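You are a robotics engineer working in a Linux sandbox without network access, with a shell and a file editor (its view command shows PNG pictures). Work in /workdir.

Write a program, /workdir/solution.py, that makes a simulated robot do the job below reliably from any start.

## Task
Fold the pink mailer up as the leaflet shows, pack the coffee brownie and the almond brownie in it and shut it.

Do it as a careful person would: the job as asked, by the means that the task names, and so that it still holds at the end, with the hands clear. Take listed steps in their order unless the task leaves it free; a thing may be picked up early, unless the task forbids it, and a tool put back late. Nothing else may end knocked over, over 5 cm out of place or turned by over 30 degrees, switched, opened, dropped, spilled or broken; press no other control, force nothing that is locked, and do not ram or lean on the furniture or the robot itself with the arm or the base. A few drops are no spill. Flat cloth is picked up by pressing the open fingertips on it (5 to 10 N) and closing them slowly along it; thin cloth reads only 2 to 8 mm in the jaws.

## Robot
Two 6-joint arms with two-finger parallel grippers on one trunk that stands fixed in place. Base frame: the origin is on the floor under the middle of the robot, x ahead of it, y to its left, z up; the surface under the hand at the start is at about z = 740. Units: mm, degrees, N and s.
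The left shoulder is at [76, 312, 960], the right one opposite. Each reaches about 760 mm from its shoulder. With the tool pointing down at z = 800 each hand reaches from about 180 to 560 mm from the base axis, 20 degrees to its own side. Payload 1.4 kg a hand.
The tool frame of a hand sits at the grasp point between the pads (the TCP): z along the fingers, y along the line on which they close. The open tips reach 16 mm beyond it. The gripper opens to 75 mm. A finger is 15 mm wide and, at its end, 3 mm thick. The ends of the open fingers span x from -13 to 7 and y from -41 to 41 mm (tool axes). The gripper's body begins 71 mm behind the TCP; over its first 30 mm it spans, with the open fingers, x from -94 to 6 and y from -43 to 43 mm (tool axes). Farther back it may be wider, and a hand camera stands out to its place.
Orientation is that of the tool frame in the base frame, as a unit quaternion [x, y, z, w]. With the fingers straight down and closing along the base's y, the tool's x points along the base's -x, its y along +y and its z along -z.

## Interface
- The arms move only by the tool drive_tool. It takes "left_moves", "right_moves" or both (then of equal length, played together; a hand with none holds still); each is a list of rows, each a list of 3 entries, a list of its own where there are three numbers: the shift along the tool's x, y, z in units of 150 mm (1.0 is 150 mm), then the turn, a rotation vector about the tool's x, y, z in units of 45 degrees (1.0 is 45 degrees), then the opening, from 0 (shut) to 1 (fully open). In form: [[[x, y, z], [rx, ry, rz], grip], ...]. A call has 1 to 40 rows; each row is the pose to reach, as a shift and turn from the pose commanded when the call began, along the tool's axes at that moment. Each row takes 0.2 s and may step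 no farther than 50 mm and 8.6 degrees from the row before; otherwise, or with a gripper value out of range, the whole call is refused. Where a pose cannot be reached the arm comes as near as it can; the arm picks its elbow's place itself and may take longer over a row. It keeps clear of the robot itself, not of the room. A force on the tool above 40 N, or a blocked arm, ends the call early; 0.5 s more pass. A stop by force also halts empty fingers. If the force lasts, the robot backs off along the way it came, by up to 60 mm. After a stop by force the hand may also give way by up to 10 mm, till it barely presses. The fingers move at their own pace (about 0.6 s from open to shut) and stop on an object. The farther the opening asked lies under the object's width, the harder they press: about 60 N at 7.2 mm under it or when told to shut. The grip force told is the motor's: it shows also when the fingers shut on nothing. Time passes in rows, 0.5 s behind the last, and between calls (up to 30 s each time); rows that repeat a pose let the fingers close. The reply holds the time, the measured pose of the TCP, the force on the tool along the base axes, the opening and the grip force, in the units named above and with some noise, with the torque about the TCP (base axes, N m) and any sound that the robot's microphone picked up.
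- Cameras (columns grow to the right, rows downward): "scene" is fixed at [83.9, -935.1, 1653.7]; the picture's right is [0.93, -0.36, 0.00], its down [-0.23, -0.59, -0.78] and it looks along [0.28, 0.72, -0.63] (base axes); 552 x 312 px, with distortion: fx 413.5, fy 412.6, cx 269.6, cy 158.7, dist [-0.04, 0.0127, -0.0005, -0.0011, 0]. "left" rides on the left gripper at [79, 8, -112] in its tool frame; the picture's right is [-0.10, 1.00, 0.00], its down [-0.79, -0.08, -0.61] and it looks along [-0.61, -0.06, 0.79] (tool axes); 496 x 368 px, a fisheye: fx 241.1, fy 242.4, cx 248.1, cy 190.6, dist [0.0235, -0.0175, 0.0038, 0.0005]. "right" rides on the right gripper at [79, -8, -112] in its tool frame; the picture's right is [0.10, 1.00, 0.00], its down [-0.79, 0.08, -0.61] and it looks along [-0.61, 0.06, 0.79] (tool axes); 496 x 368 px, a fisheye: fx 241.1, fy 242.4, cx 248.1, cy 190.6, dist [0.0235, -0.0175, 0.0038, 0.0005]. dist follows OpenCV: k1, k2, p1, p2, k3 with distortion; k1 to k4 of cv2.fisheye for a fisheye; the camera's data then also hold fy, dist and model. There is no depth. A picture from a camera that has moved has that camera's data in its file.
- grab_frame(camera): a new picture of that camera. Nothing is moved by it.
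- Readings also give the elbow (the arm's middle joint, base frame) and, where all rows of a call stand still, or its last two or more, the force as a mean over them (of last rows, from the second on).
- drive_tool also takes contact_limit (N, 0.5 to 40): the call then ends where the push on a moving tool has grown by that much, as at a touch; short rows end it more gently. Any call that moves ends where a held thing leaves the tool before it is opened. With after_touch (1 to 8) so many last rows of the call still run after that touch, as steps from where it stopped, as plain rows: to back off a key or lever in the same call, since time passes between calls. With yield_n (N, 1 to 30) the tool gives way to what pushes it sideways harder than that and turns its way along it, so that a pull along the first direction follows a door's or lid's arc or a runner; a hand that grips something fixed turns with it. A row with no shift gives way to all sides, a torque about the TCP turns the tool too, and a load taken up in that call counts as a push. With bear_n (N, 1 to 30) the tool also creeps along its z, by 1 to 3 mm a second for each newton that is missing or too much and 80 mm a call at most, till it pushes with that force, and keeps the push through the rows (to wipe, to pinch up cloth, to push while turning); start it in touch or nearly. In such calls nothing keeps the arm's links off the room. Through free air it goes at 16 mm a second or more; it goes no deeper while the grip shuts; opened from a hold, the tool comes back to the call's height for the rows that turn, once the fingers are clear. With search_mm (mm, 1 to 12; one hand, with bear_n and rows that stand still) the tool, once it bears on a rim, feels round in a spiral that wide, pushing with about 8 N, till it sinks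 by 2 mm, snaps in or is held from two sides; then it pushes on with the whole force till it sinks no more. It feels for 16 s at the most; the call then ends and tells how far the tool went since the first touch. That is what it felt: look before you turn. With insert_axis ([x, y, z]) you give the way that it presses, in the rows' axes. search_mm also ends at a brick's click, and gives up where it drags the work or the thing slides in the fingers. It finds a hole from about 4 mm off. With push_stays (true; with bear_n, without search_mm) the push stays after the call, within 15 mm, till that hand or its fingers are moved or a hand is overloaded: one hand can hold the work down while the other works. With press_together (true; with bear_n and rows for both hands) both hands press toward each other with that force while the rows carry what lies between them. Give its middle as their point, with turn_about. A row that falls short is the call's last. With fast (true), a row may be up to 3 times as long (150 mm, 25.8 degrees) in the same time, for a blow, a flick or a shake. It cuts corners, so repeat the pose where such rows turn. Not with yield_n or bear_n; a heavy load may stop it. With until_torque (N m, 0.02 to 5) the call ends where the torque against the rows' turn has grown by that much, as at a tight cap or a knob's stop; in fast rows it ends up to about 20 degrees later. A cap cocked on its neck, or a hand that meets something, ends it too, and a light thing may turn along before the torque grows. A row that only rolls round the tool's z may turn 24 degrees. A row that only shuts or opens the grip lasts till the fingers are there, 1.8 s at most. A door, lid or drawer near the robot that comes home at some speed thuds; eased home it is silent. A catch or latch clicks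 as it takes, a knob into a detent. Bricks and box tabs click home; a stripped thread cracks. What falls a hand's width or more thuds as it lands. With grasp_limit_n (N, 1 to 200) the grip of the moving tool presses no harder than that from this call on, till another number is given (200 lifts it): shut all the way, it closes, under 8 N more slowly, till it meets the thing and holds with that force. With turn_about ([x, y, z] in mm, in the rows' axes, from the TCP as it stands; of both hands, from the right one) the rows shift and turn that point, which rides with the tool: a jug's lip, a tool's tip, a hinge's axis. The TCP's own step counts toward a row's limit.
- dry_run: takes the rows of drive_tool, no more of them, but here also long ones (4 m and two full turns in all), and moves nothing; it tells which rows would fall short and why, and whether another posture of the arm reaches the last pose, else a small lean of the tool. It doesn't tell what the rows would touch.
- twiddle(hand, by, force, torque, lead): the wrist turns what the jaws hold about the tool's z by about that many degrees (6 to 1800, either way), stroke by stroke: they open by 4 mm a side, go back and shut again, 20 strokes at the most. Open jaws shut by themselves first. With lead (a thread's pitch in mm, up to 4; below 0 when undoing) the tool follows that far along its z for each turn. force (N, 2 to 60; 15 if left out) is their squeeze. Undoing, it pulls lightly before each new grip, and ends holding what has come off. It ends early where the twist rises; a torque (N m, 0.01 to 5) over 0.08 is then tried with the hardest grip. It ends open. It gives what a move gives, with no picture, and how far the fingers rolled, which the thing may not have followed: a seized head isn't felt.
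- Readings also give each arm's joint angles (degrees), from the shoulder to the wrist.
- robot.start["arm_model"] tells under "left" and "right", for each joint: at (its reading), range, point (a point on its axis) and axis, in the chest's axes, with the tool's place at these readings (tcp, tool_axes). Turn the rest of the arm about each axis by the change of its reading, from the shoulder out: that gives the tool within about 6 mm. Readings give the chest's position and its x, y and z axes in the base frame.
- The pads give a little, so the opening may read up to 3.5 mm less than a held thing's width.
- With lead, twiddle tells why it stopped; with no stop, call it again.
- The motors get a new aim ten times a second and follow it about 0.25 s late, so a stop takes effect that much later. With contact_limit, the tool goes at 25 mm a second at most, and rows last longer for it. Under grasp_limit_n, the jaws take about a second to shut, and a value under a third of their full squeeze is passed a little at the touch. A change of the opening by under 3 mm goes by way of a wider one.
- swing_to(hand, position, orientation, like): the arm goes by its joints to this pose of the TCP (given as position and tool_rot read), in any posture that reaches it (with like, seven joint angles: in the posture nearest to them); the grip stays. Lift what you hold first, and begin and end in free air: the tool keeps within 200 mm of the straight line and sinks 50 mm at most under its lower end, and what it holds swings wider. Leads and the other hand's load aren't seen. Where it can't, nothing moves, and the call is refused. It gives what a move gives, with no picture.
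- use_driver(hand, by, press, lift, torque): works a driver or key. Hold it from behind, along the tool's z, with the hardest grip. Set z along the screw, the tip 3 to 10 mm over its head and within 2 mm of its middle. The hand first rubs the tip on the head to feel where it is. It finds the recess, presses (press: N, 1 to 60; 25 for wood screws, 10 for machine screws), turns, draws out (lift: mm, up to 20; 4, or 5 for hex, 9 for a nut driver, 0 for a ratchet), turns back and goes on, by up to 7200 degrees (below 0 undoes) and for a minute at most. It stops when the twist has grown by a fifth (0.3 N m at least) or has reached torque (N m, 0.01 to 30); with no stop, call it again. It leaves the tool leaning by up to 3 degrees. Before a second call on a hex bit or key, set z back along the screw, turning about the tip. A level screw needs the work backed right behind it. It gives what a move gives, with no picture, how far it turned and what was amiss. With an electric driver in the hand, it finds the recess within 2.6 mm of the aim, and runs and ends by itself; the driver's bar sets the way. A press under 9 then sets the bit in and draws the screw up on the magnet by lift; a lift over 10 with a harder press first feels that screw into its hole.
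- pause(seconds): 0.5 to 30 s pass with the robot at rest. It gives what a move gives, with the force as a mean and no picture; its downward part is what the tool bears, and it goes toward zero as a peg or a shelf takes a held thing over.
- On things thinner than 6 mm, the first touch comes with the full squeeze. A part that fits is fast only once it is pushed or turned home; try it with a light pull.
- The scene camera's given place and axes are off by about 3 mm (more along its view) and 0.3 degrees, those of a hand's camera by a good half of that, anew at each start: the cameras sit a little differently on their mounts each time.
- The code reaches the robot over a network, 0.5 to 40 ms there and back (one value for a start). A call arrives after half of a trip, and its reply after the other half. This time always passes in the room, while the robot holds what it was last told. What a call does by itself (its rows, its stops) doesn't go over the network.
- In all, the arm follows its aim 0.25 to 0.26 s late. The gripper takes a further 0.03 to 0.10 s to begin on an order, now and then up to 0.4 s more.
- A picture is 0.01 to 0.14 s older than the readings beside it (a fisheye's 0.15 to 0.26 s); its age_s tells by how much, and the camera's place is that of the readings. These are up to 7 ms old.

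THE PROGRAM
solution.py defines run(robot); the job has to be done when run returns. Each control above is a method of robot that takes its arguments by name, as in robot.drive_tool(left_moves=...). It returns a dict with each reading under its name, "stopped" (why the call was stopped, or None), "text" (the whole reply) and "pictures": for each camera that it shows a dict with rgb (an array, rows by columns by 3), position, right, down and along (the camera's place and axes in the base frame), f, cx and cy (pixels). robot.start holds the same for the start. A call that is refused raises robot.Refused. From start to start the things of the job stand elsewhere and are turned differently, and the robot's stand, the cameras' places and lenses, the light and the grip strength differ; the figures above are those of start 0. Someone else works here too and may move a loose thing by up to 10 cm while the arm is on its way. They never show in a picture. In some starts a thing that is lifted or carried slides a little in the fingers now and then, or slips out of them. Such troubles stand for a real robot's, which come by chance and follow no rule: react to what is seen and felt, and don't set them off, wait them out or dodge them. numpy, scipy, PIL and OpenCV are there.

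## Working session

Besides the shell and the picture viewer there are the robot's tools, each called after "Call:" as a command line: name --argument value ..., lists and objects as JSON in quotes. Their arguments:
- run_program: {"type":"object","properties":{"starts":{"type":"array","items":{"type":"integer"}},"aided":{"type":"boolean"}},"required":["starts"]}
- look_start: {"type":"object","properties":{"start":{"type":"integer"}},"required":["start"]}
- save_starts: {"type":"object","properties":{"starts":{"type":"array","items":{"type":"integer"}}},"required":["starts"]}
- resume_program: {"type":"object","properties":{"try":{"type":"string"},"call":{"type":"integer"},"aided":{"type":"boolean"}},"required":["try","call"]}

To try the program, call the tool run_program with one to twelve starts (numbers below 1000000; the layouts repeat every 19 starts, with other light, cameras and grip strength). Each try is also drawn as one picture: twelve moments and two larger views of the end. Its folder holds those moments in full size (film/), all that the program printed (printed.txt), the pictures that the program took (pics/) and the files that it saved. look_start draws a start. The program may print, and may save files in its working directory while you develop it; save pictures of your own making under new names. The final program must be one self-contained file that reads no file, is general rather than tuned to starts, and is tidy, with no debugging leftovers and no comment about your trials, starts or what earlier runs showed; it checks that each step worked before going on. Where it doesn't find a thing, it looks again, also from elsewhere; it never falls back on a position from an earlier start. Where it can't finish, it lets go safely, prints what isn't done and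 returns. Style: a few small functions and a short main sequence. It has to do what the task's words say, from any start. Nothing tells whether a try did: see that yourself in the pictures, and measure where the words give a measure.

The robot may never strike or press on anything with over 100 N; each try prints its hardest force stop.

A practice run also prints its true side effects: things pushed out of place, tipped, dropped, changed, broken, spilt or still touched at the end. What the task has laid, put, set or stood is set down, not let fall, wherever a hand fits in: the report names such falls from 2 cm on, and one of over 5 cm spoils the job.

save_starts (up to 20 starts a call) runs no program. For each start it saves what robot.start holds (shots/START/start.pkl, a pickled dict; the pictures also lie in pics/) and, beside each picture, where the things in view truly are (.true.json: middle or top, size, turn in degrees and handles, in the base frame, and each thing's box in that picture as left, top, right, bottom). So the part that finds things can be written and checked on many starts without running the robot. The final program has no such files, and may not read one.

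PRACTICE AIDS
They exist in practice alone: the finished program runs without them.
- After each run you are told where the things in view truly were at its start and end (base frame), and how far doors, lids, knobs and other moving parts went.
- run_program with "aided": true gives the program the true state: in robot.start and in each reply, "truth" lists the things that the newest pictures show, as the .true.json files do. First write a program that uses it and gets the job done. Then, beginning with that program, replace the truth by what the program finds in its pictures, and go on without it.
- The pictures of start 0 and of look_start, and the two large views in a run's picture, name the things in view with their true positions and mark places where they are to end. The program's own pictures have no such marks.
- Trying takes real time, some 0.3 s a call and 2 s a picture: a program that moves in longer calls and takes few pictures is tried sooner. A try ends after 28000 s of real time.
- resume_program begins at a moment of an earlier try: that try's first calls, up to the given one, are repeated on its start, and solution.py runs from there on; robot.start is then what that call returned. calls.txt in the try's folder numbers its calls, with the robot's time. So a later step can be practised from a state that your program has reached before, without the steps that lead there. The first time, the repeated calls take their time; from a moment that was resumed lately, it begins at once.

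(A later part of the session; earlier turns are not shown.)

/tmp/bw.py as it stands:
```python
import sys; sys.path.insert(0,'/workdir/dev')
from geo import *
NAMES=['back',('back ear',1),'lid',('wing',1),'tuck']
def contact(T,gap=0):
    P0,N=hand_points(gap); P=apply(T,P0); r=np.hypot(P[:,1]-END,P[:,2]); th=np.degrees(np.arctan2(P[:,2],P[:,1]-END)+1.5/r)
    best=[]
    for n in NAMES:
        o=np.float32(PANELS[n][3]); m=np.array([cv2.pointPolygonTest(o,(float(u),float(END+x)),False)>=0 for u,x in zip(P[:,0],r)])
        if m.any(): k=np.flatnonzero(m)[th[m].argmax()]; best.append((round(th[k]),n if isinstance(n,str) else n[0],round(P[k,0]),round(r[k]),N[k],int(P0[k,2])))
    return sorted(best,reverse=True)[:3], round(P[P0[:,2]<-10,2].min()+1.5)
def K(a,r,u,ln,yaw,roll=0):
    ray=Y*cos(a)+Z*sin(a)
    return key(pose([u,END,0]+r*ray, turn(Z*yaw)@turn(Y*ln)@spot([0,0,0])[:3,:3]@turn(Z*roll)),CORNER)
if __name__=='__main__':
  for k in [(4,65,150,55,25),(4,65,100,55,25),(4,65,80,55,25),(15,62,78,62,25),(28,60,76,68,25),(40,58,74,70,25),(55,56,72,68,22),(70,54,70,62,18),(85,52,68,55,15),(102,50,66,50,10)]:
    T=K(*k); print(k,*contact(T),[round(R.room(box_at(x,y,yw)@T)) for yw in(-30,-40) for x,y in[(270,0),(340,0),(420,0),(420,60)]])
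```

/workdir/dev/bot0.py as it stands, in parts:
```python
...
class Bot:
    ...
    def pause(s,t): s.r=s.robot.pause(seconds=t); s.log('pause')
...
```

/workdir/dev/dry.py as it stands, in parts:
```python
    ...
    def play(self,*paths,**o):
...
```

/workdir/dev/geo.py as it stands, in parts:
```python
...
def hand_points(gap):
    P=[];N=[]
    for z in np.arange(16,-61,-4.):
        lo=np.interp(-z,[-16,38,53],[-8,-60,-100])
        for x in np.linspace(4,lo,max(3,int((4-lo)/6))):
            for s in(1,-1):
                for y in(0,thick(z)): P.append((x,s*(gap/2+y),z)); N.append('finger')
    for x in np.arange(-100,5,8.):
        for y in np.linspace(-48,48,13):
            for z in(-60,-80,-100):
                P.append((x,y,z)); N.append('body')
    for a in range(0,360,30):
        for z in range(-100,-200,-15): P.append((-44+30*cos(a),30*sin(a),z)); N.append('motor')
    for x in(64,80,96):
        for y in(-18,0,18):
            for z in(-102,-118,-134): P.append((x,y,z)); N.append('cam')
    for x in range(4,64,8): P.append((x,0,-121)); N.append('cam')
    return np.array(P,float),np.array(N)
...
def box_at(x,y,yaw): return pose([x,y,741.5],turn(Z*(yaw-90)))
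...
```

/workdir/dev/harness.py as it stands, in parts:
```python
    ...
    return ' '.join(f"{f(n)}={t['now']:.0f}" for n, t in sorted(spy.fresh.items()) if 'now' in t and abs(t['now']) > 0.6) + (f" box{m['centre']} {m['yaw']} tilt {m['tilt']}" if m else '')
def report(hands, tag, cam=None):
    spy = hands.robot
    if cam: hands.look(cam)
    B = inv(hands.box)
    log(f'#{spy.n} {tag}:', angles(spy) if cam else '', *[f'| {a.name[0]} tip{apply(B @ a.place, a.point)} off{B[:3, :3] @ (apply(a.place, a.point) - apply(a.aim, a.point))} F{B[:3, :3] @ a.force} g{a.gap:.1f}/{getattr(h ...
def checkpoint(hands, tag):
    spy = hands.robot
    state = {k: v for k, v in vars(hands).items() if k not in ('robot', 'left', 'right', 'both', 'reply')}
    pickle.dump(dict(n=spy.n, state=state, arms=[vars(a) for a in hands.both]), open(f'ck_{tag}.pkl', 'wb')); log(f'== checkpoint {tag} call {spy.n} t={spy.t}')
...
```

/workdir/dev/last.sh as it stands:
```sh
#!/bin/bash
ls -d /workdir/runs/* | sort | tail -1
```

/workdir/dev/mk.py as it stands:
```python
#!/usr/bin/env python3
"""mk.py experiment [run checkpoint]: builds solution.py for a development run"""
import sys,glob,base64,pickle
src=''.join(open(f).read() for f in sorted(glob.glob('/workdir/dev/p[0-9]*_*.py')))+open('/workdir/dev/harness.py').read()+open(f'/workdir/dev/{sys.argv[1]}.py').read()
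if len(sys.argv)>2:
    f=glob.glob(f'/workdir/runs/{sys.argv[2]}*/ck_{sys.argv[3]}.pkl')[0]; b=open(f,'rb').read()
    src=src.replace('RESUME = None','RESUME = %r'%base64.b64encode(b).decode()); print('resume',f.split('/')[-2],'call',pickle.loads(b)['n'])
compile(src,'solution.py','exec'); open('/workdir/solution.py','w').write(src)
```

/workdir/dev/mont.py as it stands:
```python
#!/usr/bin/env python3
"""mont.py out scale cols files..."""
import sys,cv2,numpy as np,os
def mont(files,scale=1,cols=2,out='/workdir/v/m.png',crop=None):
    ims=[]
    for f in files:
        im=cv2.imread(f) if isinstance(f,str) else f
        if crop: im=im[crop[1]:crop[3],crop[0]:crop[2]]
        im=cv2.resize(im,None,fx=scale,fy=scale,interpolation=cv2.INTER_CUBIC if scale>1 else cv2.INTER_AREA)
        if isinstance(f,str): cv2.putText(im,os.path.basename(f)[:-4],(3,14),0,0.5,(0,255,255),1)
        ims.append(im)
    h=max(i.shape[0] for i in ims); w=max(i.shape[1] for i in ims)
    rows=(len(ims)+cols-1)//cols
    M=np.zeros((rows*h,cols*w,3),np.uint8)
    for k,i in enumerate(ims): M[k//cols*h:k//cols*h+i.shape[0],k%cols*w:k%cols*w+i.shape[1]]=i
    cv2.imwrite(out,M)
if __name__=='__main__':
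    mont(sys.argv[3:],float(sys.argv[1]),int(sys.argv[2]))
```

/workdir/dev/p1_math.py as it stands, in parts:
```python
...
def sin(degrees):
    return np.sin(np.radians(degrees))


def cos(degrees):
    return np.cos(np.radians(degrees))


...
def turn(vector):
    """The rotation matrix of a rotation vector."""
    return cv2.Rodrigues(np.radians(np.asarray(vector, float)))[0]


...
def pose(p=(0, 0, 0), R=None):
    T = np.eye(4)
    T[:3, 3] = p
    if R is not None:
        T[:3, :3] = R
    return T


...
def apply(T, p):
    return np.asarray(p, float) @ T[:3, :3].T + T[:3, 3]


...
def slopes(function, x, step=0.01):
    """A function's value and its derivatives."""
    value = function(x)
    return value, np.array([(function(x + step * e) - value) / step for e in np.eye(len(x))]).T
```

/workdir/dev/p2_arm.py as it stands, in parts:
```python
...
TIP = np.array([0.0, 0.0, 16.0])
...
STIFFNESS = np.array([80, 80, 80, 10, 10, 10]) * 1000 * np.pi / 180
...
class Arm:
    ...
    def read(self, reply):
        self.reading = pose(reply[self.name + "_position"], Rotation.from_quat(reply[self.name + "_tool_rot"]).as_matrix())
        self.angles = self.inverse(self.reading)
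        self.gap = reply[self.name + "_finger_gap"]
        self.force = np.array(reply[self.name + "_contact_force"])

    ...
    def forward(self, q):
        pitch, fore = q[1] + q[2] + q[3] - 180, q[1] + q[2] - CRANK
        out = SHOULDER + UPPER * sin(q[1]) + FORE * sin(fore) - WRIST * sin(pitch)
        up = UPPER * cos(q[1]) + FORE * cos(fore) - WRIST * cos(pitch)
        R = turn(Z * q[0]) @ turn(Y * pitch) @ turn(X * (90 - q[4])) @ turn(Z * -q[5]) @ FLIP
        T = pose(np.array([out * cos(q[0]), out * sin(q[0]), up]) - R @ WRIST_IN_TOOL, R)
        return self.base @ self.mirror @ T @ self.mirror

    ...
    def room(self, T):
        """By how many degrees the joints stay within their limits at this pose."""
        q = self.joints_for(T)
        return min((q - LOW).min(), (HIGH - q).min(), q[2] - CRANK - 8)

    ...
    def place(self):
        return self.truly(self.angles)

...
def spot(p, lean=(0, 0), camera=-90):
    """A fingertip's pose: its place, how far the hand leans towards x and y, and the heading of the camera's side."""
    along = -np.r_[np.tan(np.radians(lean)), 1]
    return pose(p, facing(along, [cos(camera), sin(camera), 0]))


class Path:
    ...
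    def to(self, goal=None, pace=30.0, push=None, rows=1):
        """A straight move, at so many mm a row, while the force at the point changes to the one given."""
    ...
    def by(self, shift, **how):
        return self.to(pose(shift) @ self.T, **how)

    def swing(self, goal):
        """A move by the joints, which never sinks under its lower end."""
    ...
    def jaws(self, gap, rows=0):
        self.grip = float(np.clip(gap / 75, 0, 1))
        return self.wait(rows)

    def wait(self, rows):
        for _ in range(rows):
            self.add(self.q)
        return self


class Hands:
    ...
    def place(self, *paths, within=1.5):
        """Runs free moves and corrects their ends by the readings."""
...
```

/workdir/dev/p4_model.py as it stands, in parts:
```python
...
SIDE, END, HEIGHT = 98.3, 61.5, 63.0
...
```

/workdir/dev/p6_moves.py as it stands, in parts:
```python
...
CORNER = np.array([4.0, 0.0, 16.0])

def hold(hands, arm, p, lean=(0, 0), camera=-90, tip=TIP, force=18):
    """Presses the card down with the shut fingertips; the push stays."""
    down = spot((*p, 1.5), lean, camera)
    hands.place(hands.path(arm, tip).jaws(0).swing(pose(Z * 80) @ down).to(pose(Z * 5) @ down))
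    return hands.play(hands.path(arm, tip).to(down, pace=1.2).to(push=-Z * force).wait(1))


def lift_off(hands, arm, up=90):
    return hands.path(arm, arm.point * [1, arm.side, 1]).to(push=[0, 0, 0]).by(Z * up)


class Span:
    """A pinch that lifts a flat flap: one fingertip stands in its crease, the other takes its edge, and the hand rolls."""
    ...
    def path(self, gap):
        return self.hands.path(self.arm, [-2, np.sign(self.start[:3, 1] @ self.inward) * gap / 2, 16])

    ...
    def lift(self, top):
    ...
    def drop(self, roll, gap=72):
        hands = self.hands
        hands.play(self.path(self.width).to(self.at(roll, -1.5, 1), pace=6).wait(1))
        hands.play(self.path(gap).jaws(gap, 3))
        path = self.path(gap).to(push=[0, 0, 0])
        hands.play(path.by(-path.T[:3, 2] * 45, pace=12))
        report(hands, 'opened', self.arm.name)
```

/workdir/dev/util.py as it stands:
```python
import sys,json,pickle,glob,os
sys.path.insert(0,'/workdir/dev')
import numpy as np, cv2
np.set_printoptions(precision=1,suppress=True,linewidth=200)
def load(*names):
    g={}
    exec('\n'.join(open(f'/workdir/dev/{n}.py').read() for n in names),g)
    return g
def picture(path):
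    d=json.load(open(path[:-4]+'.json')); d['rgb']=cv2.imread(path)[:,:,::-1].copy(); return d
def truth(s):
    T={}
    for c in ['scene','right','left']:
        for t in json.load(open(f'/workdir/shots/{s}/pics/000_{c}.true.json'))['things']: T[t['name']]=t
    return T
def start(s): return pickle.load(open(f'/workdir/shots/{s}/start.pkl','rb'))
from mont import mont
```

```bash
cd /workdir; python3 - <<'E'
s=open('dev/geo.py').read()
s=s.replace("""    for x in np.arange(-100,5,8.):
        for y in np.linspace(-48,48,13):
            for z in(-60,-80,-100):""","""    for x in np.linspace(-94,6,15):
        for y in np.linspace(-43,43,13):
            for z in(-71,-81,-91,-101):""")
open('dev/geo.py','w').write(s)
E
cat > /tmp/bw2.py <<'E'
import sys; sys.path.insert(0,'/tmp')
from bw import *
for yaw in (0,12):
  for k in [(4,80,150,60,0),(4,80,100,60,0),(8,75,90,62,0),(20,70,85,70,yaw/2),(32,64,80,74,yaw),(45,60,76,74,yaw),(60,57,72,72,yaw),(75,54,70,66,yaw),(90,52,68,58,yaw),(102,50,66,52,yaw)]:
    T=K(*k); c,h=contact(T); print(k,[f'{a}:{b} u{u} r{r} {n}{z}' for a,b,u,r,n,z in c],h,[round(R.room(box_at(x,y,yw)@T)) for yw in(0,-15) for x,y in[(270,0),(340,0),(420,0),(420,60)]])
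E
python3 /tmp/bw2.py
```

```text
(4, 80, 150, 60, 0) [] 13 [25, 25, -8, -8, 26, 26, 26, 29]
(4, 80, 100, 60, 0) ['30:wing u140 r114 finger-44'] 13 [26, 25, -8, -8, 28, 28, 28, 32]
(8, 75, 90, 62, 0) ['40:wing u140 r112 finger-56'] 15 [24, 24, -8, 7, 27, 27, 27, 31]
(20, 70, 85, 70, 0.0) ['41:wing u139 r113 finger-52', '23:lid u84 r71 finger16'] 15 [16, 16, 16, 18, 21, 20, 20, 25]
(32, 64, 80, 74, 0) ['48:wing u125 r90 finger-36', '38:lid u87 r67 finger8', '32:back u85 r63 finger12'] 18 [12, 12, 12, 14, 18, 18, 18, 24]
(45, 60, 76, 74, 0) ['62:wing u124 r89 finger-40', '51:lid u86 r66 finger4', '49:back u88 r62 finger4'] 27 [13, 12, 12, 15, 19, 19, 18, 24]
(60, 57, 72, 72, 0) ['78:wing u141 r120 body-71', '66:lid u86 r66 finger0', '64:back u78 r63 finger8'] 37 [15, 14, 14, 17, 22, 21, 21, 27]
(75, 54, 70, 66, 0) ['85:wing u141 r131 body-81', '79:lid u86 r68 finger-4', '78:back ear u108 r58 finger-20'] 50 [21, 21, 20, 23, 25, 27, 26, 32]
(90, 52, 68, 58, 0) ['92:wing u134 r110 body-71', '92:back u70 r49 finger16', '91:lid u79 r65 finger0'] 61 [29, 29, 28, 31, 24, 35, 34, 38]
(102, 50, 66, 52, 0) ['104:back u68 r48 finger16', '101:lid u76 r64 finger0', '101:back ear u97 r61 finger-16'] 61 [36, 35, 34, 37, 24, 41, 39, 44]
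(4, 80, 150, 60, 0) [] 13 [25, 25, -8, -8, 26, 26, 26, 29]
(4, 80, 100, 60, 0) ['30:wing u140 r114 finger-44'] 13 [26, 25, -8, -8, 28, 28, 28, 32]
(8, 75, 90, 62, 0) ['40:wing u140 r112 finger-56'] 15 [24, 24, -8, 7, 27, 27, 27, 31]
(20, 70, 85, 70, 6.0) ['43:wing u141 r114 finger-56', '23:lid u84 r71 finger16'] 15 [15, 15, -8, -8, 17, 17, 17, 21]
(32, 64, 80, 74, 12) ['49:wing u130 r98 finger-44', '37:lid u86 r69 finger8', '31:back u81 r63 finger16'] 18 [11, 12, -8, -8, 12, 12, 12, 15]
(45, 60, 76, 74, 12) ['60:wing u136 r106 finger-56', '50:lid u86 r67 finger4', '48:back u75 r62 finger16'] 27 [11, 12, -8, -8, 12, 12, 12, 15]
(60, 57, 72, 72, 12) ['71:wing u140 r124 body-71', '63:lid u85 r67 finger0', '63:back u75 r61 finger12'] 37 [13, 13, -8, -8, 15, 15, 14, 18]
(75, 54, 70, 66, 12) ['80:wing u131 r129 body-71', '77:lid u79 r63 finger4', '77:back u69 r57 finger16'] 50 [19, 19, 4, 13, 21, 21, 20, 24]
(90, 52, 68, 58, 12) ['92:back u66 r55 finger16', '89:lid u79 r65 finger0', '88:wing u89 r78 finger-16'] 61 [27, 27, 23, 26, 30, 29, 29, 31]
(102, 50, 66, 52, 12) ['104:back u68 r48 finger16', '99:lid u75 r63 finger0', '96:wing u88 r66 finger-12'] 61 [33, 33, 29, 32, 35, 36, 35, 37]
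```

```bash
cd /workdir; python3 - <<'E'
h=open('dev/harness.py').read()
h=h.replace("def report(hands, tag, cam=None):","""def felt(a):
    J = slopes(lambda q: apply(a.forward(q), a.point), a.q)[1]; C = J @ np.diag(180 / np.pi / STIFFNESS) @ J.T
    return a.push + np.linalg.solve(C, apply(a.aim, a.point) - apply(a.place, a.point))
def report(hands, tag, cam=None):""")
h=h.replace("F{B[:3, :3] @ a.force}","F{B[:3, :3] @ felt(a)}")
open('dev/harness.py','w').write(h)
s=open('dev/p6_moves.py').read()
s=s.replace("tip=TIP, force=18):","tip=TIP, force=18, gap=0):").replace("hands.path(arm, tip).jaws(0).swing","hands.path(arm, tip).jaws(gap).swing")
open('dev/p6_moves.py','w').write(s)
E
cat > dev/e10.py <<'E'
DRY = globals().get('DRY')
def back_key(angle, r, u, lean, yaw=-5):
    ray, normal = Y * cos(angle) + Z * sin(angle), Z * cos(angle) - Y * sin(angle)
    return pose([u, END, 0] + r * ray, turn(Z * yaw) @ spot([0, 0, 0], (lean, 0))[:3, :3]), normal
def sweep(hands, arm, keys, rest):
    for a, r, u, lean in keys:
        T, normal = back_key(a, r, u, lean)
        F = normal * (3 * max(0, min(a - rest, .44 * a + 6)) + 35 * cos(a)) / min(r, 90)
        hands.play(hands.path(arm, CORNER).to(T, push=F, pace=8).wait(1)); report(hands, f'sweep {a} {F}', 'scene')
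def experiment(hands):
    L, R = hands.both
    span = Span(hands, R, (118, 63), -Y, 0, 58); span.lift(58); span.drop(22, 64)
    checkpoint(hands, 'lifted')
    T = back_key(4, 80, 170, 60)[0]
    hands.place(hands.path(R, CORNER).jaws(0).by(Z * 40).swing(pose(Z * 70) @ T).to(T))
    hold(hands, L, (15, -25), (25, 0), 0, CORNER, gap=55); report(hands, 'hold', 'scene')
    checkpoint(hands, 'hold')
    sweep(hands, R, [(4,80,100,60),(8,75,90,62),(20,70,85,70),(32,64,80,74),(45,60,76,74),(60,57,72,72),(75,54,70,66),(90,52,68,58),(100,50,66,52)], 20)
    checkpoint(hands, 'up')
E
python3 dev/mk.py e10 005 cal; python3 dev/dry.py 17
```

```text
resume 005_start17 call 47
dry ok, time 48
```

Call:
resume_program --try "005_start17" --call 47 --aided true

```text
start 17: the program ran to its end; ended at 143 s after 39 calls; force stops 0; side effects: post box is still touched; post box flap is still touched; post box right dust is still touched; post box right back ear is still touched; picture: runs/017_start17/film.png
truly, at the start (base frame, mm): pink mailer middle [384.0, -31.0, 741.0], turned -90.0 degrees; coffee brownie middle [540.0, 257.0, 750.0], turned 69.0 degrees; pink mailer inside top [388.0, -31.0, 743.0], turned -90.0 degrees; almond brownie middle [364.0, -406.0, 750.0], turned -140.0 degrees; pink mailer right front ear middle [293.0, -154.0, 741.0], turned to -0.0 degrees (shut 90.0, open 0.0); pink mailer right outer wall middle [385.0, -161.0, 741.0], turned to 0.0 degrees (shut 90.0, open 0.0); pink mailer right wall top middle [385.0, -196.0, 741.0], turned to 0.0 degrees (shut 90.0, open 0.0); pink mailer right inner wall middle [385.0, -231.0, 741.0], turned to 0.0 degrees (shut 90.0, open 0.0); pink mailer front wall middle [291.0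, -32.0, 741.0], turned to 0.0 degrees (shut 90.0, open 0.0); pink mailer right back ear middle [476.0, -153.0, 741.0], turned to 0.0 degrees (shut 90.0, open 0.0); pink mailer back wall middle [477.0, -31.0, 741.0], turned to -0.0 degrees (shut 90.0, open 0.0); pink mailer left front ear middle [291.0, 90.0, 741.0], turned to -0.0 degrees (shut 90.0, open 0.0); pink mailer left outer wall middle [383.0, 99.0, 741.0], turned to 0.0 degrees (shut 90.0, open 0.0); pink mailer right lid wing middle [570.0, -141.0, 741.0], turned to 0.0 degrees (shut 90.0, open 0.0); pink mailer left inner wall middle [382.0, 168.0, 741.0], turned to 0.0 degrees (shut 90.0, open 0.0); pink mailer lid middle [568.0, -30.0, 741.0], turned to -0.0 degrees (shut 90.0, open 0.0)
truly, at the end (base frame, mm): pink mailer middle [386.0, -31.0, 741.0], turned -89.0 degrees; coffee brownie middle [540.0, 257.0, 750.0], turned 69.0 degrees; pink mailer inside top [390.0, -31.0, 743.0], turned -89.0 degrees; almond brownie middle [364.0, -406.0, 750.0], turned -140.0 degrees; pink mailer right back ear middle [445.0, -152.0, 772.0], turned to 9.6 degrees (shut 90.0, open 0.0); pink mailer right lid wing middle [456.0, -139.0, 865.0], turned to -20.8 degrees (shut 90.0, open 0.0); pink mailer front wall middle [293.0, -33.0, 742.0], turned to 0.0 degrees (shut 90.0, open 0.0); pink mailer right outer wall middle [388.0, -161.0, 742.0], turned to 0.1 degrees (shut 90.0, open 0.0); pink mailer back wall middle [447.0, -30.0, 773.0], turned to 90.9 degrees (shut 90.0, open 0.0); pink mailer right wall top middle [389.0, -196.0, 742.0], turned to 0.7 degrees (shut 90.0, open 0.0); pink mailer left outer wall middle [383.0, 99.0, 741.0], turned to 0.0 degrees (shut 90.0, open 0.0); pink mailer left front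 ear middle [292.0, 89.0, 742.0], turned to 0.0 degrees (shut 90.0, open 0.0); pink mailer right inner wall middle [390.0, -231.0, 742.0], turned to 0.0 degrees (shut 90.0, open 0.0); pink mailer lid middle [446.0, -30.0, 864.0], turned to -0.5 degrees (shut 90.0, open 0.0); pink mailer left back ear middle [444.0, 92.0, 772.0], turned to 0.0 degrees (shut 90.0, open 0.0); pink mailer left wall top middle [383.0, 133.0, 742.0], turned to -0.0 degrees (shut 90.0, open 0.0)
truly, parts that move: pink mailer right front ear turns from 90 (shut) to 0 (open) degrees: -0 at the start, -0 to -0 on the way, 0 at the end; pink mailer right outer wall turns from 90 (shut) to 0 (open) degrees: 0 at the start, -0.1 to 0.1 on the way, 0.1 at the end; pink mailer right wall top turns from 90 (shut) to 0 (open) degrees: 0 at the start, 0 to 0.7 on the way, 0.7 at the end; pink mailer right inner wall turns from 90 (shut) to 0 (open) degrees: 0 at the start, 0 to 0 on the way, 0 at the end; pink mailer front wall turns from 90 (shut) to 0 (open) degrees: 0 at the start, 0 to 0 on the way, 0 at the end; pink mailer right back ear turns from 90 (shut) to 0 (open) degrees: 0 at the start, 0 to 9.6 on the way, 9.6 at the end; pink mailer back wall turns from 90 (shut) to 0 (open) degrees: -0 at the start, -0 to 90.9 on the way, 90.9 at the end; pink mailer left front ear turns from 90 (shut) to 0 (open) degrees: -0 at the start, -0 to -0 on the way, 0 at the end
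```

```bash
cd /workdir; cat $(dev/last.sh)/log.txt
```

```text
#53 squeezed:  | r tip[119.8  55.6  -0.1] off[ 2.  -2.3 -1.3] F[ -0.3   0.2 -17.5] g59.0/18N
#55 roll 58: B=58 Rbe=3 Rwt=1 box[385.0, -32.0, 742.0] -89.0 tilt 0 | r tip[125.3  59.8  -3.8] off[ 4.5 -5.8 -4.8] F[ -0.3   1.6 -18.4] g54.7/18N
#59 opened: B=21 Rwt=1 box[385.0, -32.0, 742.0] -89.0 tilt 0 | r tip[121.6  49.7  41.2] off[ 3.6  4.9 -0.2] F[-0.8 -1.3  1.2] g63.9/0N
== checkpoint lifted call 59 t=111.5
#68 hold: B=21 Rwt=1 box[386.0, -32.0, 741.0] -89.0 tilt 0 | l tip[-20.  -24.5   0.8] off[-5.   0.6 -0.7] F[  0.8  -0.2 -18.3] g54.6/0N | r tip[171.2 145.    5.1] off[ 0.6 -0.3 -0.2] F[-0.2  0.1 -0. ] g0.0/40N
== checkpoint hold call 68 t=130.3
#70 sweep 4 [ 0.  -0.   0.4]: B=21 Rwt=1 box[386.0, -32.0, 741.0] -89.0 tilt 0 | l tip[-20.  -24.5   0.7] off[-5.   0.6 -0.8] F[  0.8  -0.2 -18.3] g54.6/0N | r tip[100.2 140.7   4.2] off[ 0.3 -0.6 -1.7] F[-0.   0.   0.7] g0.0/40N
#72 sweep 8 [ 0.  -0.1  0.5]: B=23 RLw=2 Rwt=1 box[386.0, -32.0, 741.0] -89.0 tilt 0 | l tip[-20.  -24.5   0.7] off[-5.   0.6 -0.8] F[  0.8  -0.2 -18.3] g54.6/0N | r tip[ 93.8 135.1   4.8] off[ 3.7 -0.8 -5.2] F[-0.9  0.2  1.1] g0.0/40N
#74 sweep 20 [ 0.  -0.2  0.4]: B=28 RLw=3 Rwt=1 box[386.0, -32.0, 741.0] -89.0 tilt 0 | l tip[-20.  -24.5   0.7] off[-5.   0.6 -0.8] F[  0.8  -0.2 -18.3] g54.6/0N | r tip[ 84.4 123.3  15.6] off[ 2.6 -2.7 -8.3] F[-0.8  0.6  1.6] g0.0/40N
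#76 sweep 32 [ 0.  -0.5  0.9]: B=35 Rbe=5 RLw=2 Rwt=1 box[386.0, -32.0, 741.0] -89.0 tilt 0 | l tip[-20.  -24.5   0.7] off[-5.   0.6 -0.8] F[  0.8  -0.2 -18.3] g54.6/0N | r tip[ 82.1 117.   28. ] off[ 2.1  1.2 -5.9] F[-0.4 -0.9  1.9] g0.0/40N
#78 sweep 45 [ 0.  -1.2  1.2]: B=47 Rbe=6 RLw=1 Rwt=1 box[386.0, -32.0, 741.0] -89.0 tilt 0 | l tip[-20.  -24.5   0.7] off[-5.   0.6 -0.8] F[  0.8  -0.2 -18.3] g54.6/0N | r tip[ 84.2 109.8  38.7] off[ 5.2  4.7 -4. ] F[-1.5 -2.1  1.8] g0.0/39N
#80 sweep 60 [ 0.  -1.7  1. ]: B=58 Rbe=6 RLw=1 Rwt=1 box[386.0, -32.0, 741.0] -89.0 tilt 0 | l tip[-20.  -24.5   0.8] off[-5.   0.6 -0.7] F[  0.8  -0.2 -18.3] g54.6/0N | r tip[ 83.6 100.8  45.3] off[11.7 10.8 -4.3] F[-4.  -3.4  1.4] g0.0/40N
#82 sweep 75 [ 0.  -2.3  0.6]: B=72 Rbe=7 Rwt=1 box[386.0, -32.0, 741.0] -89.0 tilt 0 | l tip[-20.  -24.5   0.8] off[-5.   0.6 -0.7] F[  0.8  -0.2 -18.3] g54.6/0N | r tip[83.5 86.8 50.3] off[13.6 11.3 -2. ] F[-5.3 -3.5 -0. ] g0.0/40N
#84 sweep 90 [ 0.  -2.6  0. ]: B=86 Lid=-1 Rbe=8 RLw=-14 Rwt=1 box[386.0, -32.0, 741.0] -89.0 tilt 0 | l tip[-20.1 -24.5   0.8] off[-5.1  0.6 -0.7] F[  0.9  -0.2 -18.4] g54.6/0N | r tip[87.1 71.6 49.6] off[19.1 10.1 -2.4] F[-8.2 -2.8 -2. ] g0.0/41N
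#86 sweep 100 [-0.  -2.8 -0.5]: B=91 Rbe=10 RLw=-21 Rwt=1 box[386.0, -31.0, 741.0] -89.0 tilt 0 | l tip[-20.2 -24.5   0.7] off[-5.2  0.6 -0.8] F[  0.9  -0.2 -18.3] g54.6/0N | r tip[93.5 65.4 45.7] off[27.4 12.6 -3.5] F[-11.4  -3.   -4. ] g0.0/40N
== checkpoint up call 86 t=143.3
wall 112 sim 143.3
```

```bash
cd /workdir
cat > dev/e11.py <<'E'
DRY = globals().get('DRY')
def back_key(angle, r, u, lean):
    ray, normal = Y * cos(angle) + Z * sin(angle), Z * cos(angle) - Y * sin(angle)
    return pose([u, END, 0] + r * ray, turn(Z * -3) @ spot([0, 0, 0], (lean, 0))[:3, :3]), normal
def sweep(hands, arm, keys, rest):
    for a, r, u, lean in keys:
        T, normal = back_key(a, r, u, lean)
        F = normal * (4.2 * max(0, min(a - rest, .44 * a + 6)) + 30 * cos(a)) / max(r, 55)
        hands.play(hands.path(arm, CORNER).to(T, push=F, pace=8).wait(1)); report(hands, f'sweep {a} {F}', 'scene')
def experiment(hands):
    L, R = hands.both
    sweep(hands, R, [(4,80,100,60),(8,75,90,62),(20,68,86,70),(32,60,82,75),(45,54,80,76),(60,50,78,76),(75,50,76,76),(90,50,74,76),(100,50,72,74),(75,50,74,76),(45,54,78,76)], 26)
    checkpoint(hands, 'up')
    hands.play(lift_off(hands, L, 40))
    hold(hands, L, (-22, -112), (15, -25), 0, CORNER); report(hands, 'hold', 'scene')
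    checkpoint(hands, 'hold2')
    sweep(hands, R, [(60,50,76,76),(80,50,74,76),(100,52,70,74),(120,54,55,58),(140,54,45,45),(155,54,45,45),(165,54,45,45)], 50)
    hands.robot.pause(seconds=1); report(hands, 'top', 'left')
    sweep(hands, R, [(140,54,45,45),(120,54,55,58),(100,52,70,74),(75,50,74,76)], 87)
    hands.play(hands.path(R, CORNER).by(X * 90), lift_off(hands, L, 40)); report(hands, 'free', 'scene')
    checkpoint(hands, 'back')
E
python3 dev/mk.py e11 017 hold; python3 dev/dry.py 17
```

```text
resume 017_start17 call 68
  ! hold return hands.play(hands.path(arm, tip).to(down, pace=1.2).to(push=-Z * {'trunk': (13, 4)} of 12
  ! sweep hands.play(hands.path(arm, CORNER).to(T, push=F, pace=8).wait(1)); rep {'trunk': (13, 0)} of 3
  ! sweep hands.play(hands.path(arm, CORNER).to(T, push=F, pace=8).wait(1)); rep {'trunk': (13, 0)} of 4
  ! sweep hands.play(hands.path(arm, CORNER).to(T, push=F, pace=8).wait(1)); rep {'trunk': (13, 0)} of 4
  ! sweep hands.play(hands.path(arm, CORNER).to(T, push=F, pace=8).wait(1)); rep {'trunk': (13, 0)} of 7
  ! sweep hands.play(hands.path(arm, CORNER).to(T, push=F, pace=8).wait(1)); rep {'trunk': (13, 0)} of 6
  ! sweep hands.play(hands.path(arm, CORNER).to(T, push=F, pace=8).wait(1)); rep {'trunk': (13, 0)} of 3
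  ! sweep hands.play(hands.path(arm, CORNER).to(T, push=F, pace=8).wait(1)); rep {'trunk': (13, 0)} of 3
  ! sweep hands.play(hands.path(arm, CORNER).to(T, push=F, pace=8).wait(1)); rep {'trunk': (13, 0)} of 4
  ! sweep hands.play(hands.path(arm, CORNER).to(T, push=F, pace=8).wait(1)); rep {'trunk': (13, 0)} of 6
  ! sweep hands.play(hands.path(arm, CORNER).to(T, push=F, pace=8).wait(1)); rep {'trunk': (13, 0)} of 7
  ! sweep hands.play(hands.path(arm, CORNER).to(T, push=F, pace=8).wait(1)); rep {'trunk': (13, 0)} of 4
  ! experiment hands.play(hands.path(R, CORNER).by(X * 90), lift_off(hands, L, 40));  {'trunk': (13, 6)} of 8
dry ok, time 39
```

Call:
resume_program --try "017_start17" --call 68 --aided true

```text
start 17: the program ran to its end; ended at 176 s after 54 calls; force stops 0; side effects: none; picture: runs/018_start17/film.png
truly, at the start (base frame, mm): pink mailer middle [384.0, -31.0, 741.0], turned -90.0 degrees; coffee brownie middle [540.0, 257.0, 750.0], turned 69.0 degrees; pink mailer inside top [388.0, -31.0, 743.0], turned -90.0 degrees; almond brownie middle [364.0, -406.0, 750.0], turned -140.0 degrees; pink mailer right front ear middle [293.0, -154.0, 741.0], turned to -0.0 degrees (shut 90.0, open 0.0); pink mailer right outer wall middle [385.0, -161.0, 741.0], turned to 0.0 degrees (shut 90.0, open 0.0); pink mailer right wall top middle [385.0, -196.0, 741.0], turned to 0.0 degrees (shut 90.0, open 0.0); pink mailer right inner wall middle [385.0, -231.0, 741.0], turned to 0.0 degrees (shut 90.0, open 0.0); pink mailer front wall middle [291.0, -32.0, 741.0], turned to 0.0 degrees (shut 90.0, open 0.0); pink mailer right back ear middle [476.0, -153.0, 741.0], turned to 0.0 degrees (shut 90.0, open 0.0); pink mailer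 back wall middle [477.0, -31.0, 741.0], turned to -0.0 degrees (shut 90.0, open 0.0); pink mailer left front ear middle [291.0, 90.0, 741.0], turned to -0.0 degrees (shut 90.0, open 0.0); pink mailer left outer wall middle [383.0, 99.0, 741.0], turned to 0.0 degrees (shut 90.0, open 0.0); pink mailer right lid wing middle [570.0, -141.0, 741.0], turned to 0.0 degrees (shut 90.0, open 0.0); pink mailer left inner wall middle [382.0, 168.0, 741.0], turned to 0.0 degrees (shut 90.0, open 0.0); pink mailer lid middle [568.0, -30.0, 741.0], turned to -0.0 degrees (shut 90.0, open 0.0)
truly, at the end (base frame, mm): pink mailer middle [376.0, -27.0, 742.0], turned -91.0 degrees; coffee brownie middle [540.0, 257.0, 750.0], turned 69.0 degrees; pink mailer inside top [380.0, -27.0, 743.0], turned -91.0 degrees; almond brownie middle [364.0, -406.0, 750.0], turned -140.0 degrees; pink mailer front wall middle [283.0, -26.0, 742.0], turned to -0.0 degrees (shut 90.0, open 0.0); pink mailer right back ear middle [442.0, -151.0, 771.0], turned to 1.5 degrees (shut 90.0, open 0.0); pink mailer right lid wing middle [465.0, -139.0, 862.0], turned to 0.0 degrees (shut 90.0, open 0.0); pink mailer right inner wall middle [374.0, -227.0, 742.0], turned to -0.0 degrees (shut 90.0, open 0.0); pink mailer right wall top middle [374.0, -192.0, 742.0], turned to 0.7 degrees (shut 90.0, open 0.0); pink mailer right front ear middle [283.0, -149.0, 742.0], turned to 0.0 degrees (shut 90.0, open 0.0); pink mailer right outer wall middle [374.0, -157.0, 742.0], turned to 0.0 degrees (shut 90.0, open 0.0); pink mailer left front ear middle [285.0, 96.0, 742.0], turned to 1.3 degrees (shut 90.0, open 0.0); pink mailer back wall middle [445.0, -28.0, 772.0], turned to 76.7 degrees (shut 90.0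, open 0.0); pink mailer lid middle [466.0, -28.0, 861.0], turned to -0.0 degrees (shut 90.0, open 0.0); pink mailer left outer wall middle [377.0, 103.0, 742.0], turned to 0.0 degrees (shut 90.0, open 0.0); pink mailer left wall top middle [378.0, 137.0, 742.0], turned to 0.2 degrees (shut 90.0, open 0.0)
truly, parts that move: pink mailer right front ear turns from 90 (shut) to 0 (open) degrees: -0 at the start, -0 to -0 on the way, 0 at the end; pink mailer right outer wall turns from 90 (shut) to 0 (open) degrees: 0 at the start, -0.1 to 0.1 on the way, 0 at the end; pink mailer right wall top turns from 90 (shut) to 0 (open) degrees: 0 at the start, 0 to 0.7 on the way, 0.7 at the end; pink mailer right inner wall turns from 90 (shut) to 0 (open) degrees: 0 at the start, 0 to 0 on the way, -0 at the end; pink mailer front wall turns from 90 (shut) to 0 (open) degrees: 0 at the start, 0 to 1.8 on the way, -0 at the end; pink mailer right back ear turns from 90 (shut) to 0 (open) degrees: 0 at the start, -7.2 to 7.3 on the way, 1.5 at the end; pink mailer back wall turns from 90 (shut) to 0 (open) degrees: -0 at the start, -0 to 139.7 on the way, 76.7 at the end; pink mailer left front ear turns from 90 (shut) to 0 (open) degrees: -0 at the start, -0 to 1.3 on the way, 1.3 at the end
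```

```bash
cd /workdir; cat $(dev/last.sh)/log.txt | sed 's/| l tip.*| r/| r/'
```

```text
#70 sweep 4 [ 0.  -0.   0.4]: B=21 Rwt=1 box[386.0, -32.0, 741.0] -89.0 tilt 0 | r tip[100.1 140.6   2.8] off[ 0.1 -0.8 -2.8] F[ 0.2 -0.   0.9] g0.0/40N
#72 sweep 8 [ 0.  -0.1  0.4]: B=23 RLw=2 Rwt=1 box[386.0, -32.0, 741.0] -89.0 tilt 0 | r tip[ 93.7 134.2   4.9] off[ 3.7 -1.6 -5.4] F[-1.   0.4  1. ] g0.0/40N
#74 sweep 20 [ 0.  -0.1  0.4]: B=28 RLw=3 Rwt=1 box[386.0, -32.0, 741.0] -89.0 tilt 0 | r tip[ 84.9 122.2  15.7] off[ 2.1 -2.  -7.6] F[-0.5  0.3  1.5] g0.0/40N
#76 sweep 32 [ 0.  -0.4  0.7]: B=37 Rbe=1 RLw=1 Rwt=1 box[386.0, -32.0, 741.0] -89.0 tilt 0 | r tip[ 83.6 116.   26.6] off[ 1.6  3.6 -5.2] F[ 0.3 -1.9  1.8] g0.0/40N
#78 sweep 45 [ 0.  -1.3  1.3]: B=50 Rbe=3 RLw=1 Rwt=1 box[386.0, -32.0, 741.0] -89.0 tilt 0 | r tip[ 83.7 106.6  37.5] off[ 2.1  6.2 -0.7] F[ 0.1 -3.3  1.6] g0.0/40N
#80 sweep 60 [ 0.  -2.4  1.4]: B=64 Rbe=5 RLw=1 Rwt=1 box[386.0, -32.0, 741.0] -89.0 tilt 0 | r tip[84.9 94.8 45.5] off[5.6 7.7 2.1] F[-1.7 -4.1  1. ] g0.0/40N
#82 sweep 75 [ 0.  -3.   0.8]: B=76 Rbe=7 RLw=1 Rwt=1 box[386.0, -32.0, 741.0] -89.0 tilt 0 | r tip[84.4 82.2 50.3] off[8.4 7.8 1.8] F[-3.5 -4.2  0.2] g0.0/40N
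#84 sweep 90 [ 0.  -3.5  0. ]: B=91 Rbe=5 RLw=1 Rwt=1 box[386.0, -32.0, 741.0] -89.0 tilt 0 | r tip[81.4 67.4 50.5] off[7.5 5.9 0.4] F[-3.5 -4.2 -0.4] g0.0/40N
#86 sweep 100 [-0.  -3.7 -0.6]: B=93 Lid=-4 Rbe=5 RLw=1 Rwt=1 box[386.0, -32.0, 741.0] -89.0 tilt 0 | r tip[81.1 64.8 49.9] off[ 9.1 12.   0.5] F[-3.6 -5.9 -1.1] g0.0/40N
#88 sweep 75 [ 0.  -3.   0.8]: B=86 Lid=-1 Rbe=4 RLw=1 Rwt=1 box[386.0, -32.0, 741.0] -89.0 tilt 0 | r tip[77.2 71.3 50. ] off[ 6.  -2.3  1.9] F[-4.  -1.  -0.1] g0.0/40N
#90 sweep 45 [ 0.  -1.3  1.3]: B=61 Lid=-1 Rbe=2 RLw=1 Rwt=1 box[386.0, -32.0, 741.0] -89.0 tilt 0 | r tip[78.  97.4 44.8] off[ 0.1 -2.3  6.6] F[-0.9 -0.1 -0. ] g0.0/40N
== checkpoint up call 90 t=145.6
#96 hold: B=48 F=2 Lfe=1 Lid=-1 Rbe=1 RLw=2 Rwt=1 box[376.0, -28.0, 743.0] -91.0 tilt 2 | r tip[77.3 95.2 46.1] off[-0.7 -4.5  7.9] F[-1.   0.7 -0.3] g0.0/40N
== checkpoint hold2 call 96 t=155.2
#98 sweep 60 [ 0.  -0.9  0.5]: B=58 Lfe=1 Lid=-1 Rbe=1 RLw=1 Rwt=1 box[376.0, -28.0, 742.0] -91.0 tilt 0 | r tip[79.5 89.1 47.6] off[0.8 1.6 4.7] F[-0.5 -1.1 -0.4] g0.0/40N
#100 sweep 80 [ 0.  -2.3  0.4]: B=75 Lfe=1 Lid=-1 Rbe=1 RLw=1 Rwt=1 box[376.0, -28.0, 741.0] -91.0 tilt 0 | r tip[78.6 72.5 55. ] off[4.4 2.2 5.6] F[-2.6 -2.1 -0.9] g0.0/40N
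#102 sweep 100 [-0.  -3.7 -0.6]: B=94 Lfe=1 Rbe=3 RLw=1 Rwt=1 box[376.0, -28.0, 741.0] -91.0 tilt 0 | r tip[74.1 52.4 53. ] off[ 4.1 -0.1  1.7] F[-2.8 -2.9 -1.4] g0.0/40N
#104 sweep 120 [-0.  -3.7 -2.1]: B=119 Lfe=1 Lid=1 Rbe=2 RLw=1 Rwt=1 box[376.0, -27.0, 741.0] -91.0 tilt 0 | r tip[58.5 32.2 42.8] off[ 3.5 -2.4 -4. ] F[-1.4 -3.  -1.8] g0.0/40N
#106 sweep 140 [-0.  -3.  -3.6]: B=135 Lfe=1 Lid=1 Rbe=-1 RLw=1 Rwt=1 box[376.0, -27.0, 741.0] -91.0 tilt 0 | r tip[47.1 20.7 34.2] off[ 2.1  0.5 -0.5] F[-0.8 -3.1 -3.9] g0.0/40N
#108 sweep 155 [-0.  -2.2 -4.7]: B=137 Lfe=1 Rbe=-3 RLw=1 Rwt=1 box[376.0, -27.0, 741.0] -91.0 tilt 0 | r tip[45.9 24.6 28.5] off[ 1.  11.8  5.4] F[-1.3 -3.6 -6.4] g0.0/40N
#110 sweep 165 [-0.  -1.4 -5.3]: B=139 Lfe=1 Rbe=-5 RLw=1 Rwt=1 box[376.0, -27.0, 741.0] -91.0 tilt 0 | r tip[45.9 24.3 27.2] off[ 0.9 14.9 13.2] F[ -3.3  -2.9 -10. ] g0.0/40N
#112 top: B=140 Lfe=1 Lid=-1 Rbe=-7 Rwt=1 box[376.0, -27.0, 741.0] -91.0 tilt 0 | r tip[45.9 24.3 27.2] off[ 0.9 14.9 13.2] F[ -3.3  -2.9 -10. ] g0.0/40N
#114 sweep 140 [-0.  -2.3 -2.8]: B=138 Lfe=1 Lid=-1 Rbe=-6 Rwt=1 box[376.0, -27.0, 741.0] -91.0 tilt 0 | r tip[44.8 20.1 31.3] off[ 2.3  1.4 -3.1] F[-0.2 -2.6 -2.1] g0.0/40N
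#116 sweep 120 [-0.  -1.9 -1.1]: B=124 Lfe=1 Rbe=-1 Rwt=1 box[376.0, -27.0, 742.0] -91.0 tilt 0 | r tip[55.8 27.3 43.6] off[ 0.7 -7.5 -3.2] F[-0.6 -0.5 -0.8] g0.0/40N
#118 sweep 100 [-0.  -0.9 -0.2]: B=99 Lfe=1 Rbe=3 Rwt=1 box[376.0, -27.0, 742.0] -91.0 tilt 0 | r tip[69.8 48.4 51.5] off[-0.2 -4.2  0.4] F[-0.6  0.4 -0.4] g0.0/40N
#120 sweep 75 [ 0.  -0.1  0. ]: B=77 Lfe=1 Rbe=2 Rwt=1 box[376.0, -27.0, 742.0] -91.0 tilt 0 | r tip[73.2 70.6 50.2] off[-0.8 -3.9  1.8] F[-0.4  1.2 -0.4] g0.0/40N
#122 free: B=77 Lfe=1 Rbe=2 Rwt=1 box[376.0, -27.0, 742.0] -91.0 tilt 0 | r tip[166.5  73.1  52.1] off[ 2.6 -1.6  3.4] F[-1.7  1.2 -1.2] g0.0/40N
== checkpoint back call 122 t=176.3
wall 96 sim 176.3
```

```bash
cd /workdir; ls runs/018_start17/pics | tr '\n' ' '; python3 - <<'E'
import pickle,sys
sys.path.insert(0,'/workdir/dev')
from util import *
S=pickle.load(open('runs/018_start17/shots.pkl','rb'))
for s in S:
    if s['n'] in (86,106,110,112): print(s['n'],s['cam'],{k:v.get('now') for k,v in s['truth'].items()})
ims=[s['pic']['rgb'][:,:,::-1].copy() for s in S if s['n'] in (86,110)]
ims=[cv2.resize(i[40:260,150:430],None,fx=2.2,fy=2.2,interpolation=cv2.INTER_CUBIC) for i in ims]+[s['pic']['rgb'][:,:,::-1].copy() for s in S if s['n']==112]
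mont(ims,1,3)
E
```

```text
089_scene.json 089_scene.png 091_scene.json 091_scene.png 093_scene.json 093_scene.png 095_scene.json 095_scene.png 097_scene.json 097_scene.png 099_scene.json 099_scene.png 101_scene.json 101_scene.png 103_scene.json 103_scene.png 105_scene.json 105_scene.png 107_scene.json 107_scene.png 109_scene.json 109_scene.png 111_scene.json 111_scene.png 118_scene.json 118_scene.png 120_scene.json 120_scene.png 122_scene.json 122_scene.png 124_scene.json 124_scene.png 126_scene.json 126_scene.png 128_scene.json 128_scene.png 130_scene.json 130_scene.png 132_scene.json 132_scene.png 134_left.json 134_left.png 136_scene.json 136_scene.png 138_scene.json 138_scene.png 140_scene.json 140_scene.png 142_scene.json 142_scene.png 144_scene.json 144_scene.png 86 scene {'pink mailer': None, 'coffee brownie': None, 'inside': None, 'almond brownie': None, 'right back ear': 5.1, 'right lid wing': 1.3, 'front wall': 0.0, 'back wall': 92.8, 'right outer wall': 0.1, 'right wall top': 0.7, 'left outer wall': 0.0, 'lid': -3.5, 'left front ear': 0.0, 'left back ear': 0.0, 'right inner wall': 0.0, 'left wall top': -0.0}
106 scene {'pink mailer': None, 'coffee brownie': None, 'inside': None, 'almond brownie': None, 'front wall': -0.0, 'right back ear': -1.0, 'back wall': 135.4, 'right lid wing': 1.4, 'right outer wall': 0.0, 'lid': 1.1, 'right front ear': 0.0, 'right wall top': 0.7, 'tuck flap': -0.0, 'right inner wall': -0.0, 'left front ear': 1.3, 'left lid wing': 0.0}
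110 scene {'pink mailer': None, 'coffee brownie': None, 'inside': None, 'almond brownie': None, 'front wall': -0.0, 'back wall': 138.7, 'right back ear': -5.3, 'right outer wall': 0.0, 'right lid wing': 1.1, 'right front ear': 0.0, 'lid': -0.4, 'right wall top': 0.7, 'tuck flap': -0.0, 'right inner wall': -0.0, 'left front ear': 1.3, 'left lid wing': 0.0}
112 left {'pink mailer': None, 'coffee brownie': None, 'inside': None, 'almond brownie': None, 'front wall': -0.0, 'back wall': 139.7, 'right back ear': -7.2, 'right outer wall': 0.0, 'right lid wing': 0.4, 'right front ear': 0.0, 'lid': -1.2, 'right wall top': 0.7, 'tuck flap': -0.0, 'right inner wall': -0.0, 'left front ear': 1.3, 'left lid wing': 0.0}
```

View /workdir/v/m.png

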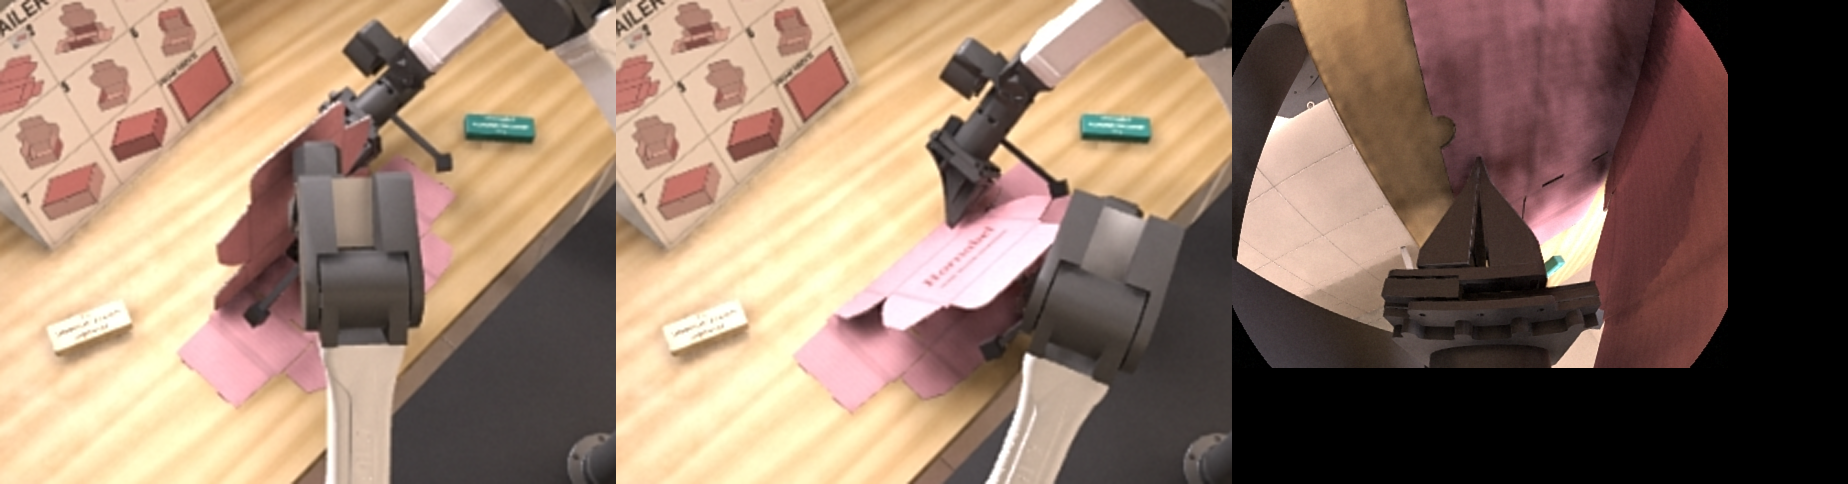

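```bash
cd /workdir
cat > dev/e12.py <<'E'
DRY = globals().get('DRY')
def back_key(angle, r, u, lean):
    ray, normal = Y * cos(angle) + Z * sin(angle), Z * cos(angle) - Y * sin(angle)
    return pose([u - 4, END - 8, 0] + r * ray, turn(Z * -3) @ spot([0, 0, 0], (lean, 0))[:3, :3]), normal
def sweep(hands, arm, keys, rest, extra=0):
    path = hands.path(arm, CORNER)
    for a, r, u, lean in keys:
        T, normal = back_key(a, r, u, lean)
        path.to(T, push=normal * (extra + (4.2 * max(0, min(a - rest, .44 * a + 6)) + 30 * cos(a)) / max(r, 55)), pace=8)
    hands.play(path.wait(1)); report(hands, f'sweep {a}', 'scene')
def experiment(hands):
    L, R = hands.both
    sweep(hands, R, [(60,50,76,76),(80,50,74,76),(100,52,70,74),(120,54,55,58),(140,54,45,45)], 50)
    for hold_s, extra in [(0, 0), (10, 0), (30, 0), (0, 8), (0, 16)]:
        sweep(hands, R, [(100,54,45,45), (120,54,45,45), (140 + extra / 2,54,45,45)] if hold_s or extra else [(140,54,45,45)], 77, extra + 1)
        if hold_s: hands.robot.pause(seconds=hold_s)
        report(hands, f'top {hold_s} {extra}', 'scene')
        sweep(hands, R, [(120,54,45,45), (100,54,45,45), (85,54,45,70), (70,54,80,76)], 87)
E
python3 dev/mk.py e12 018 hold2; python3 dev/dry.py 17 | grep -v trunk
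```

```text
resume 018_start17 call 96
dry ok, time 45
```

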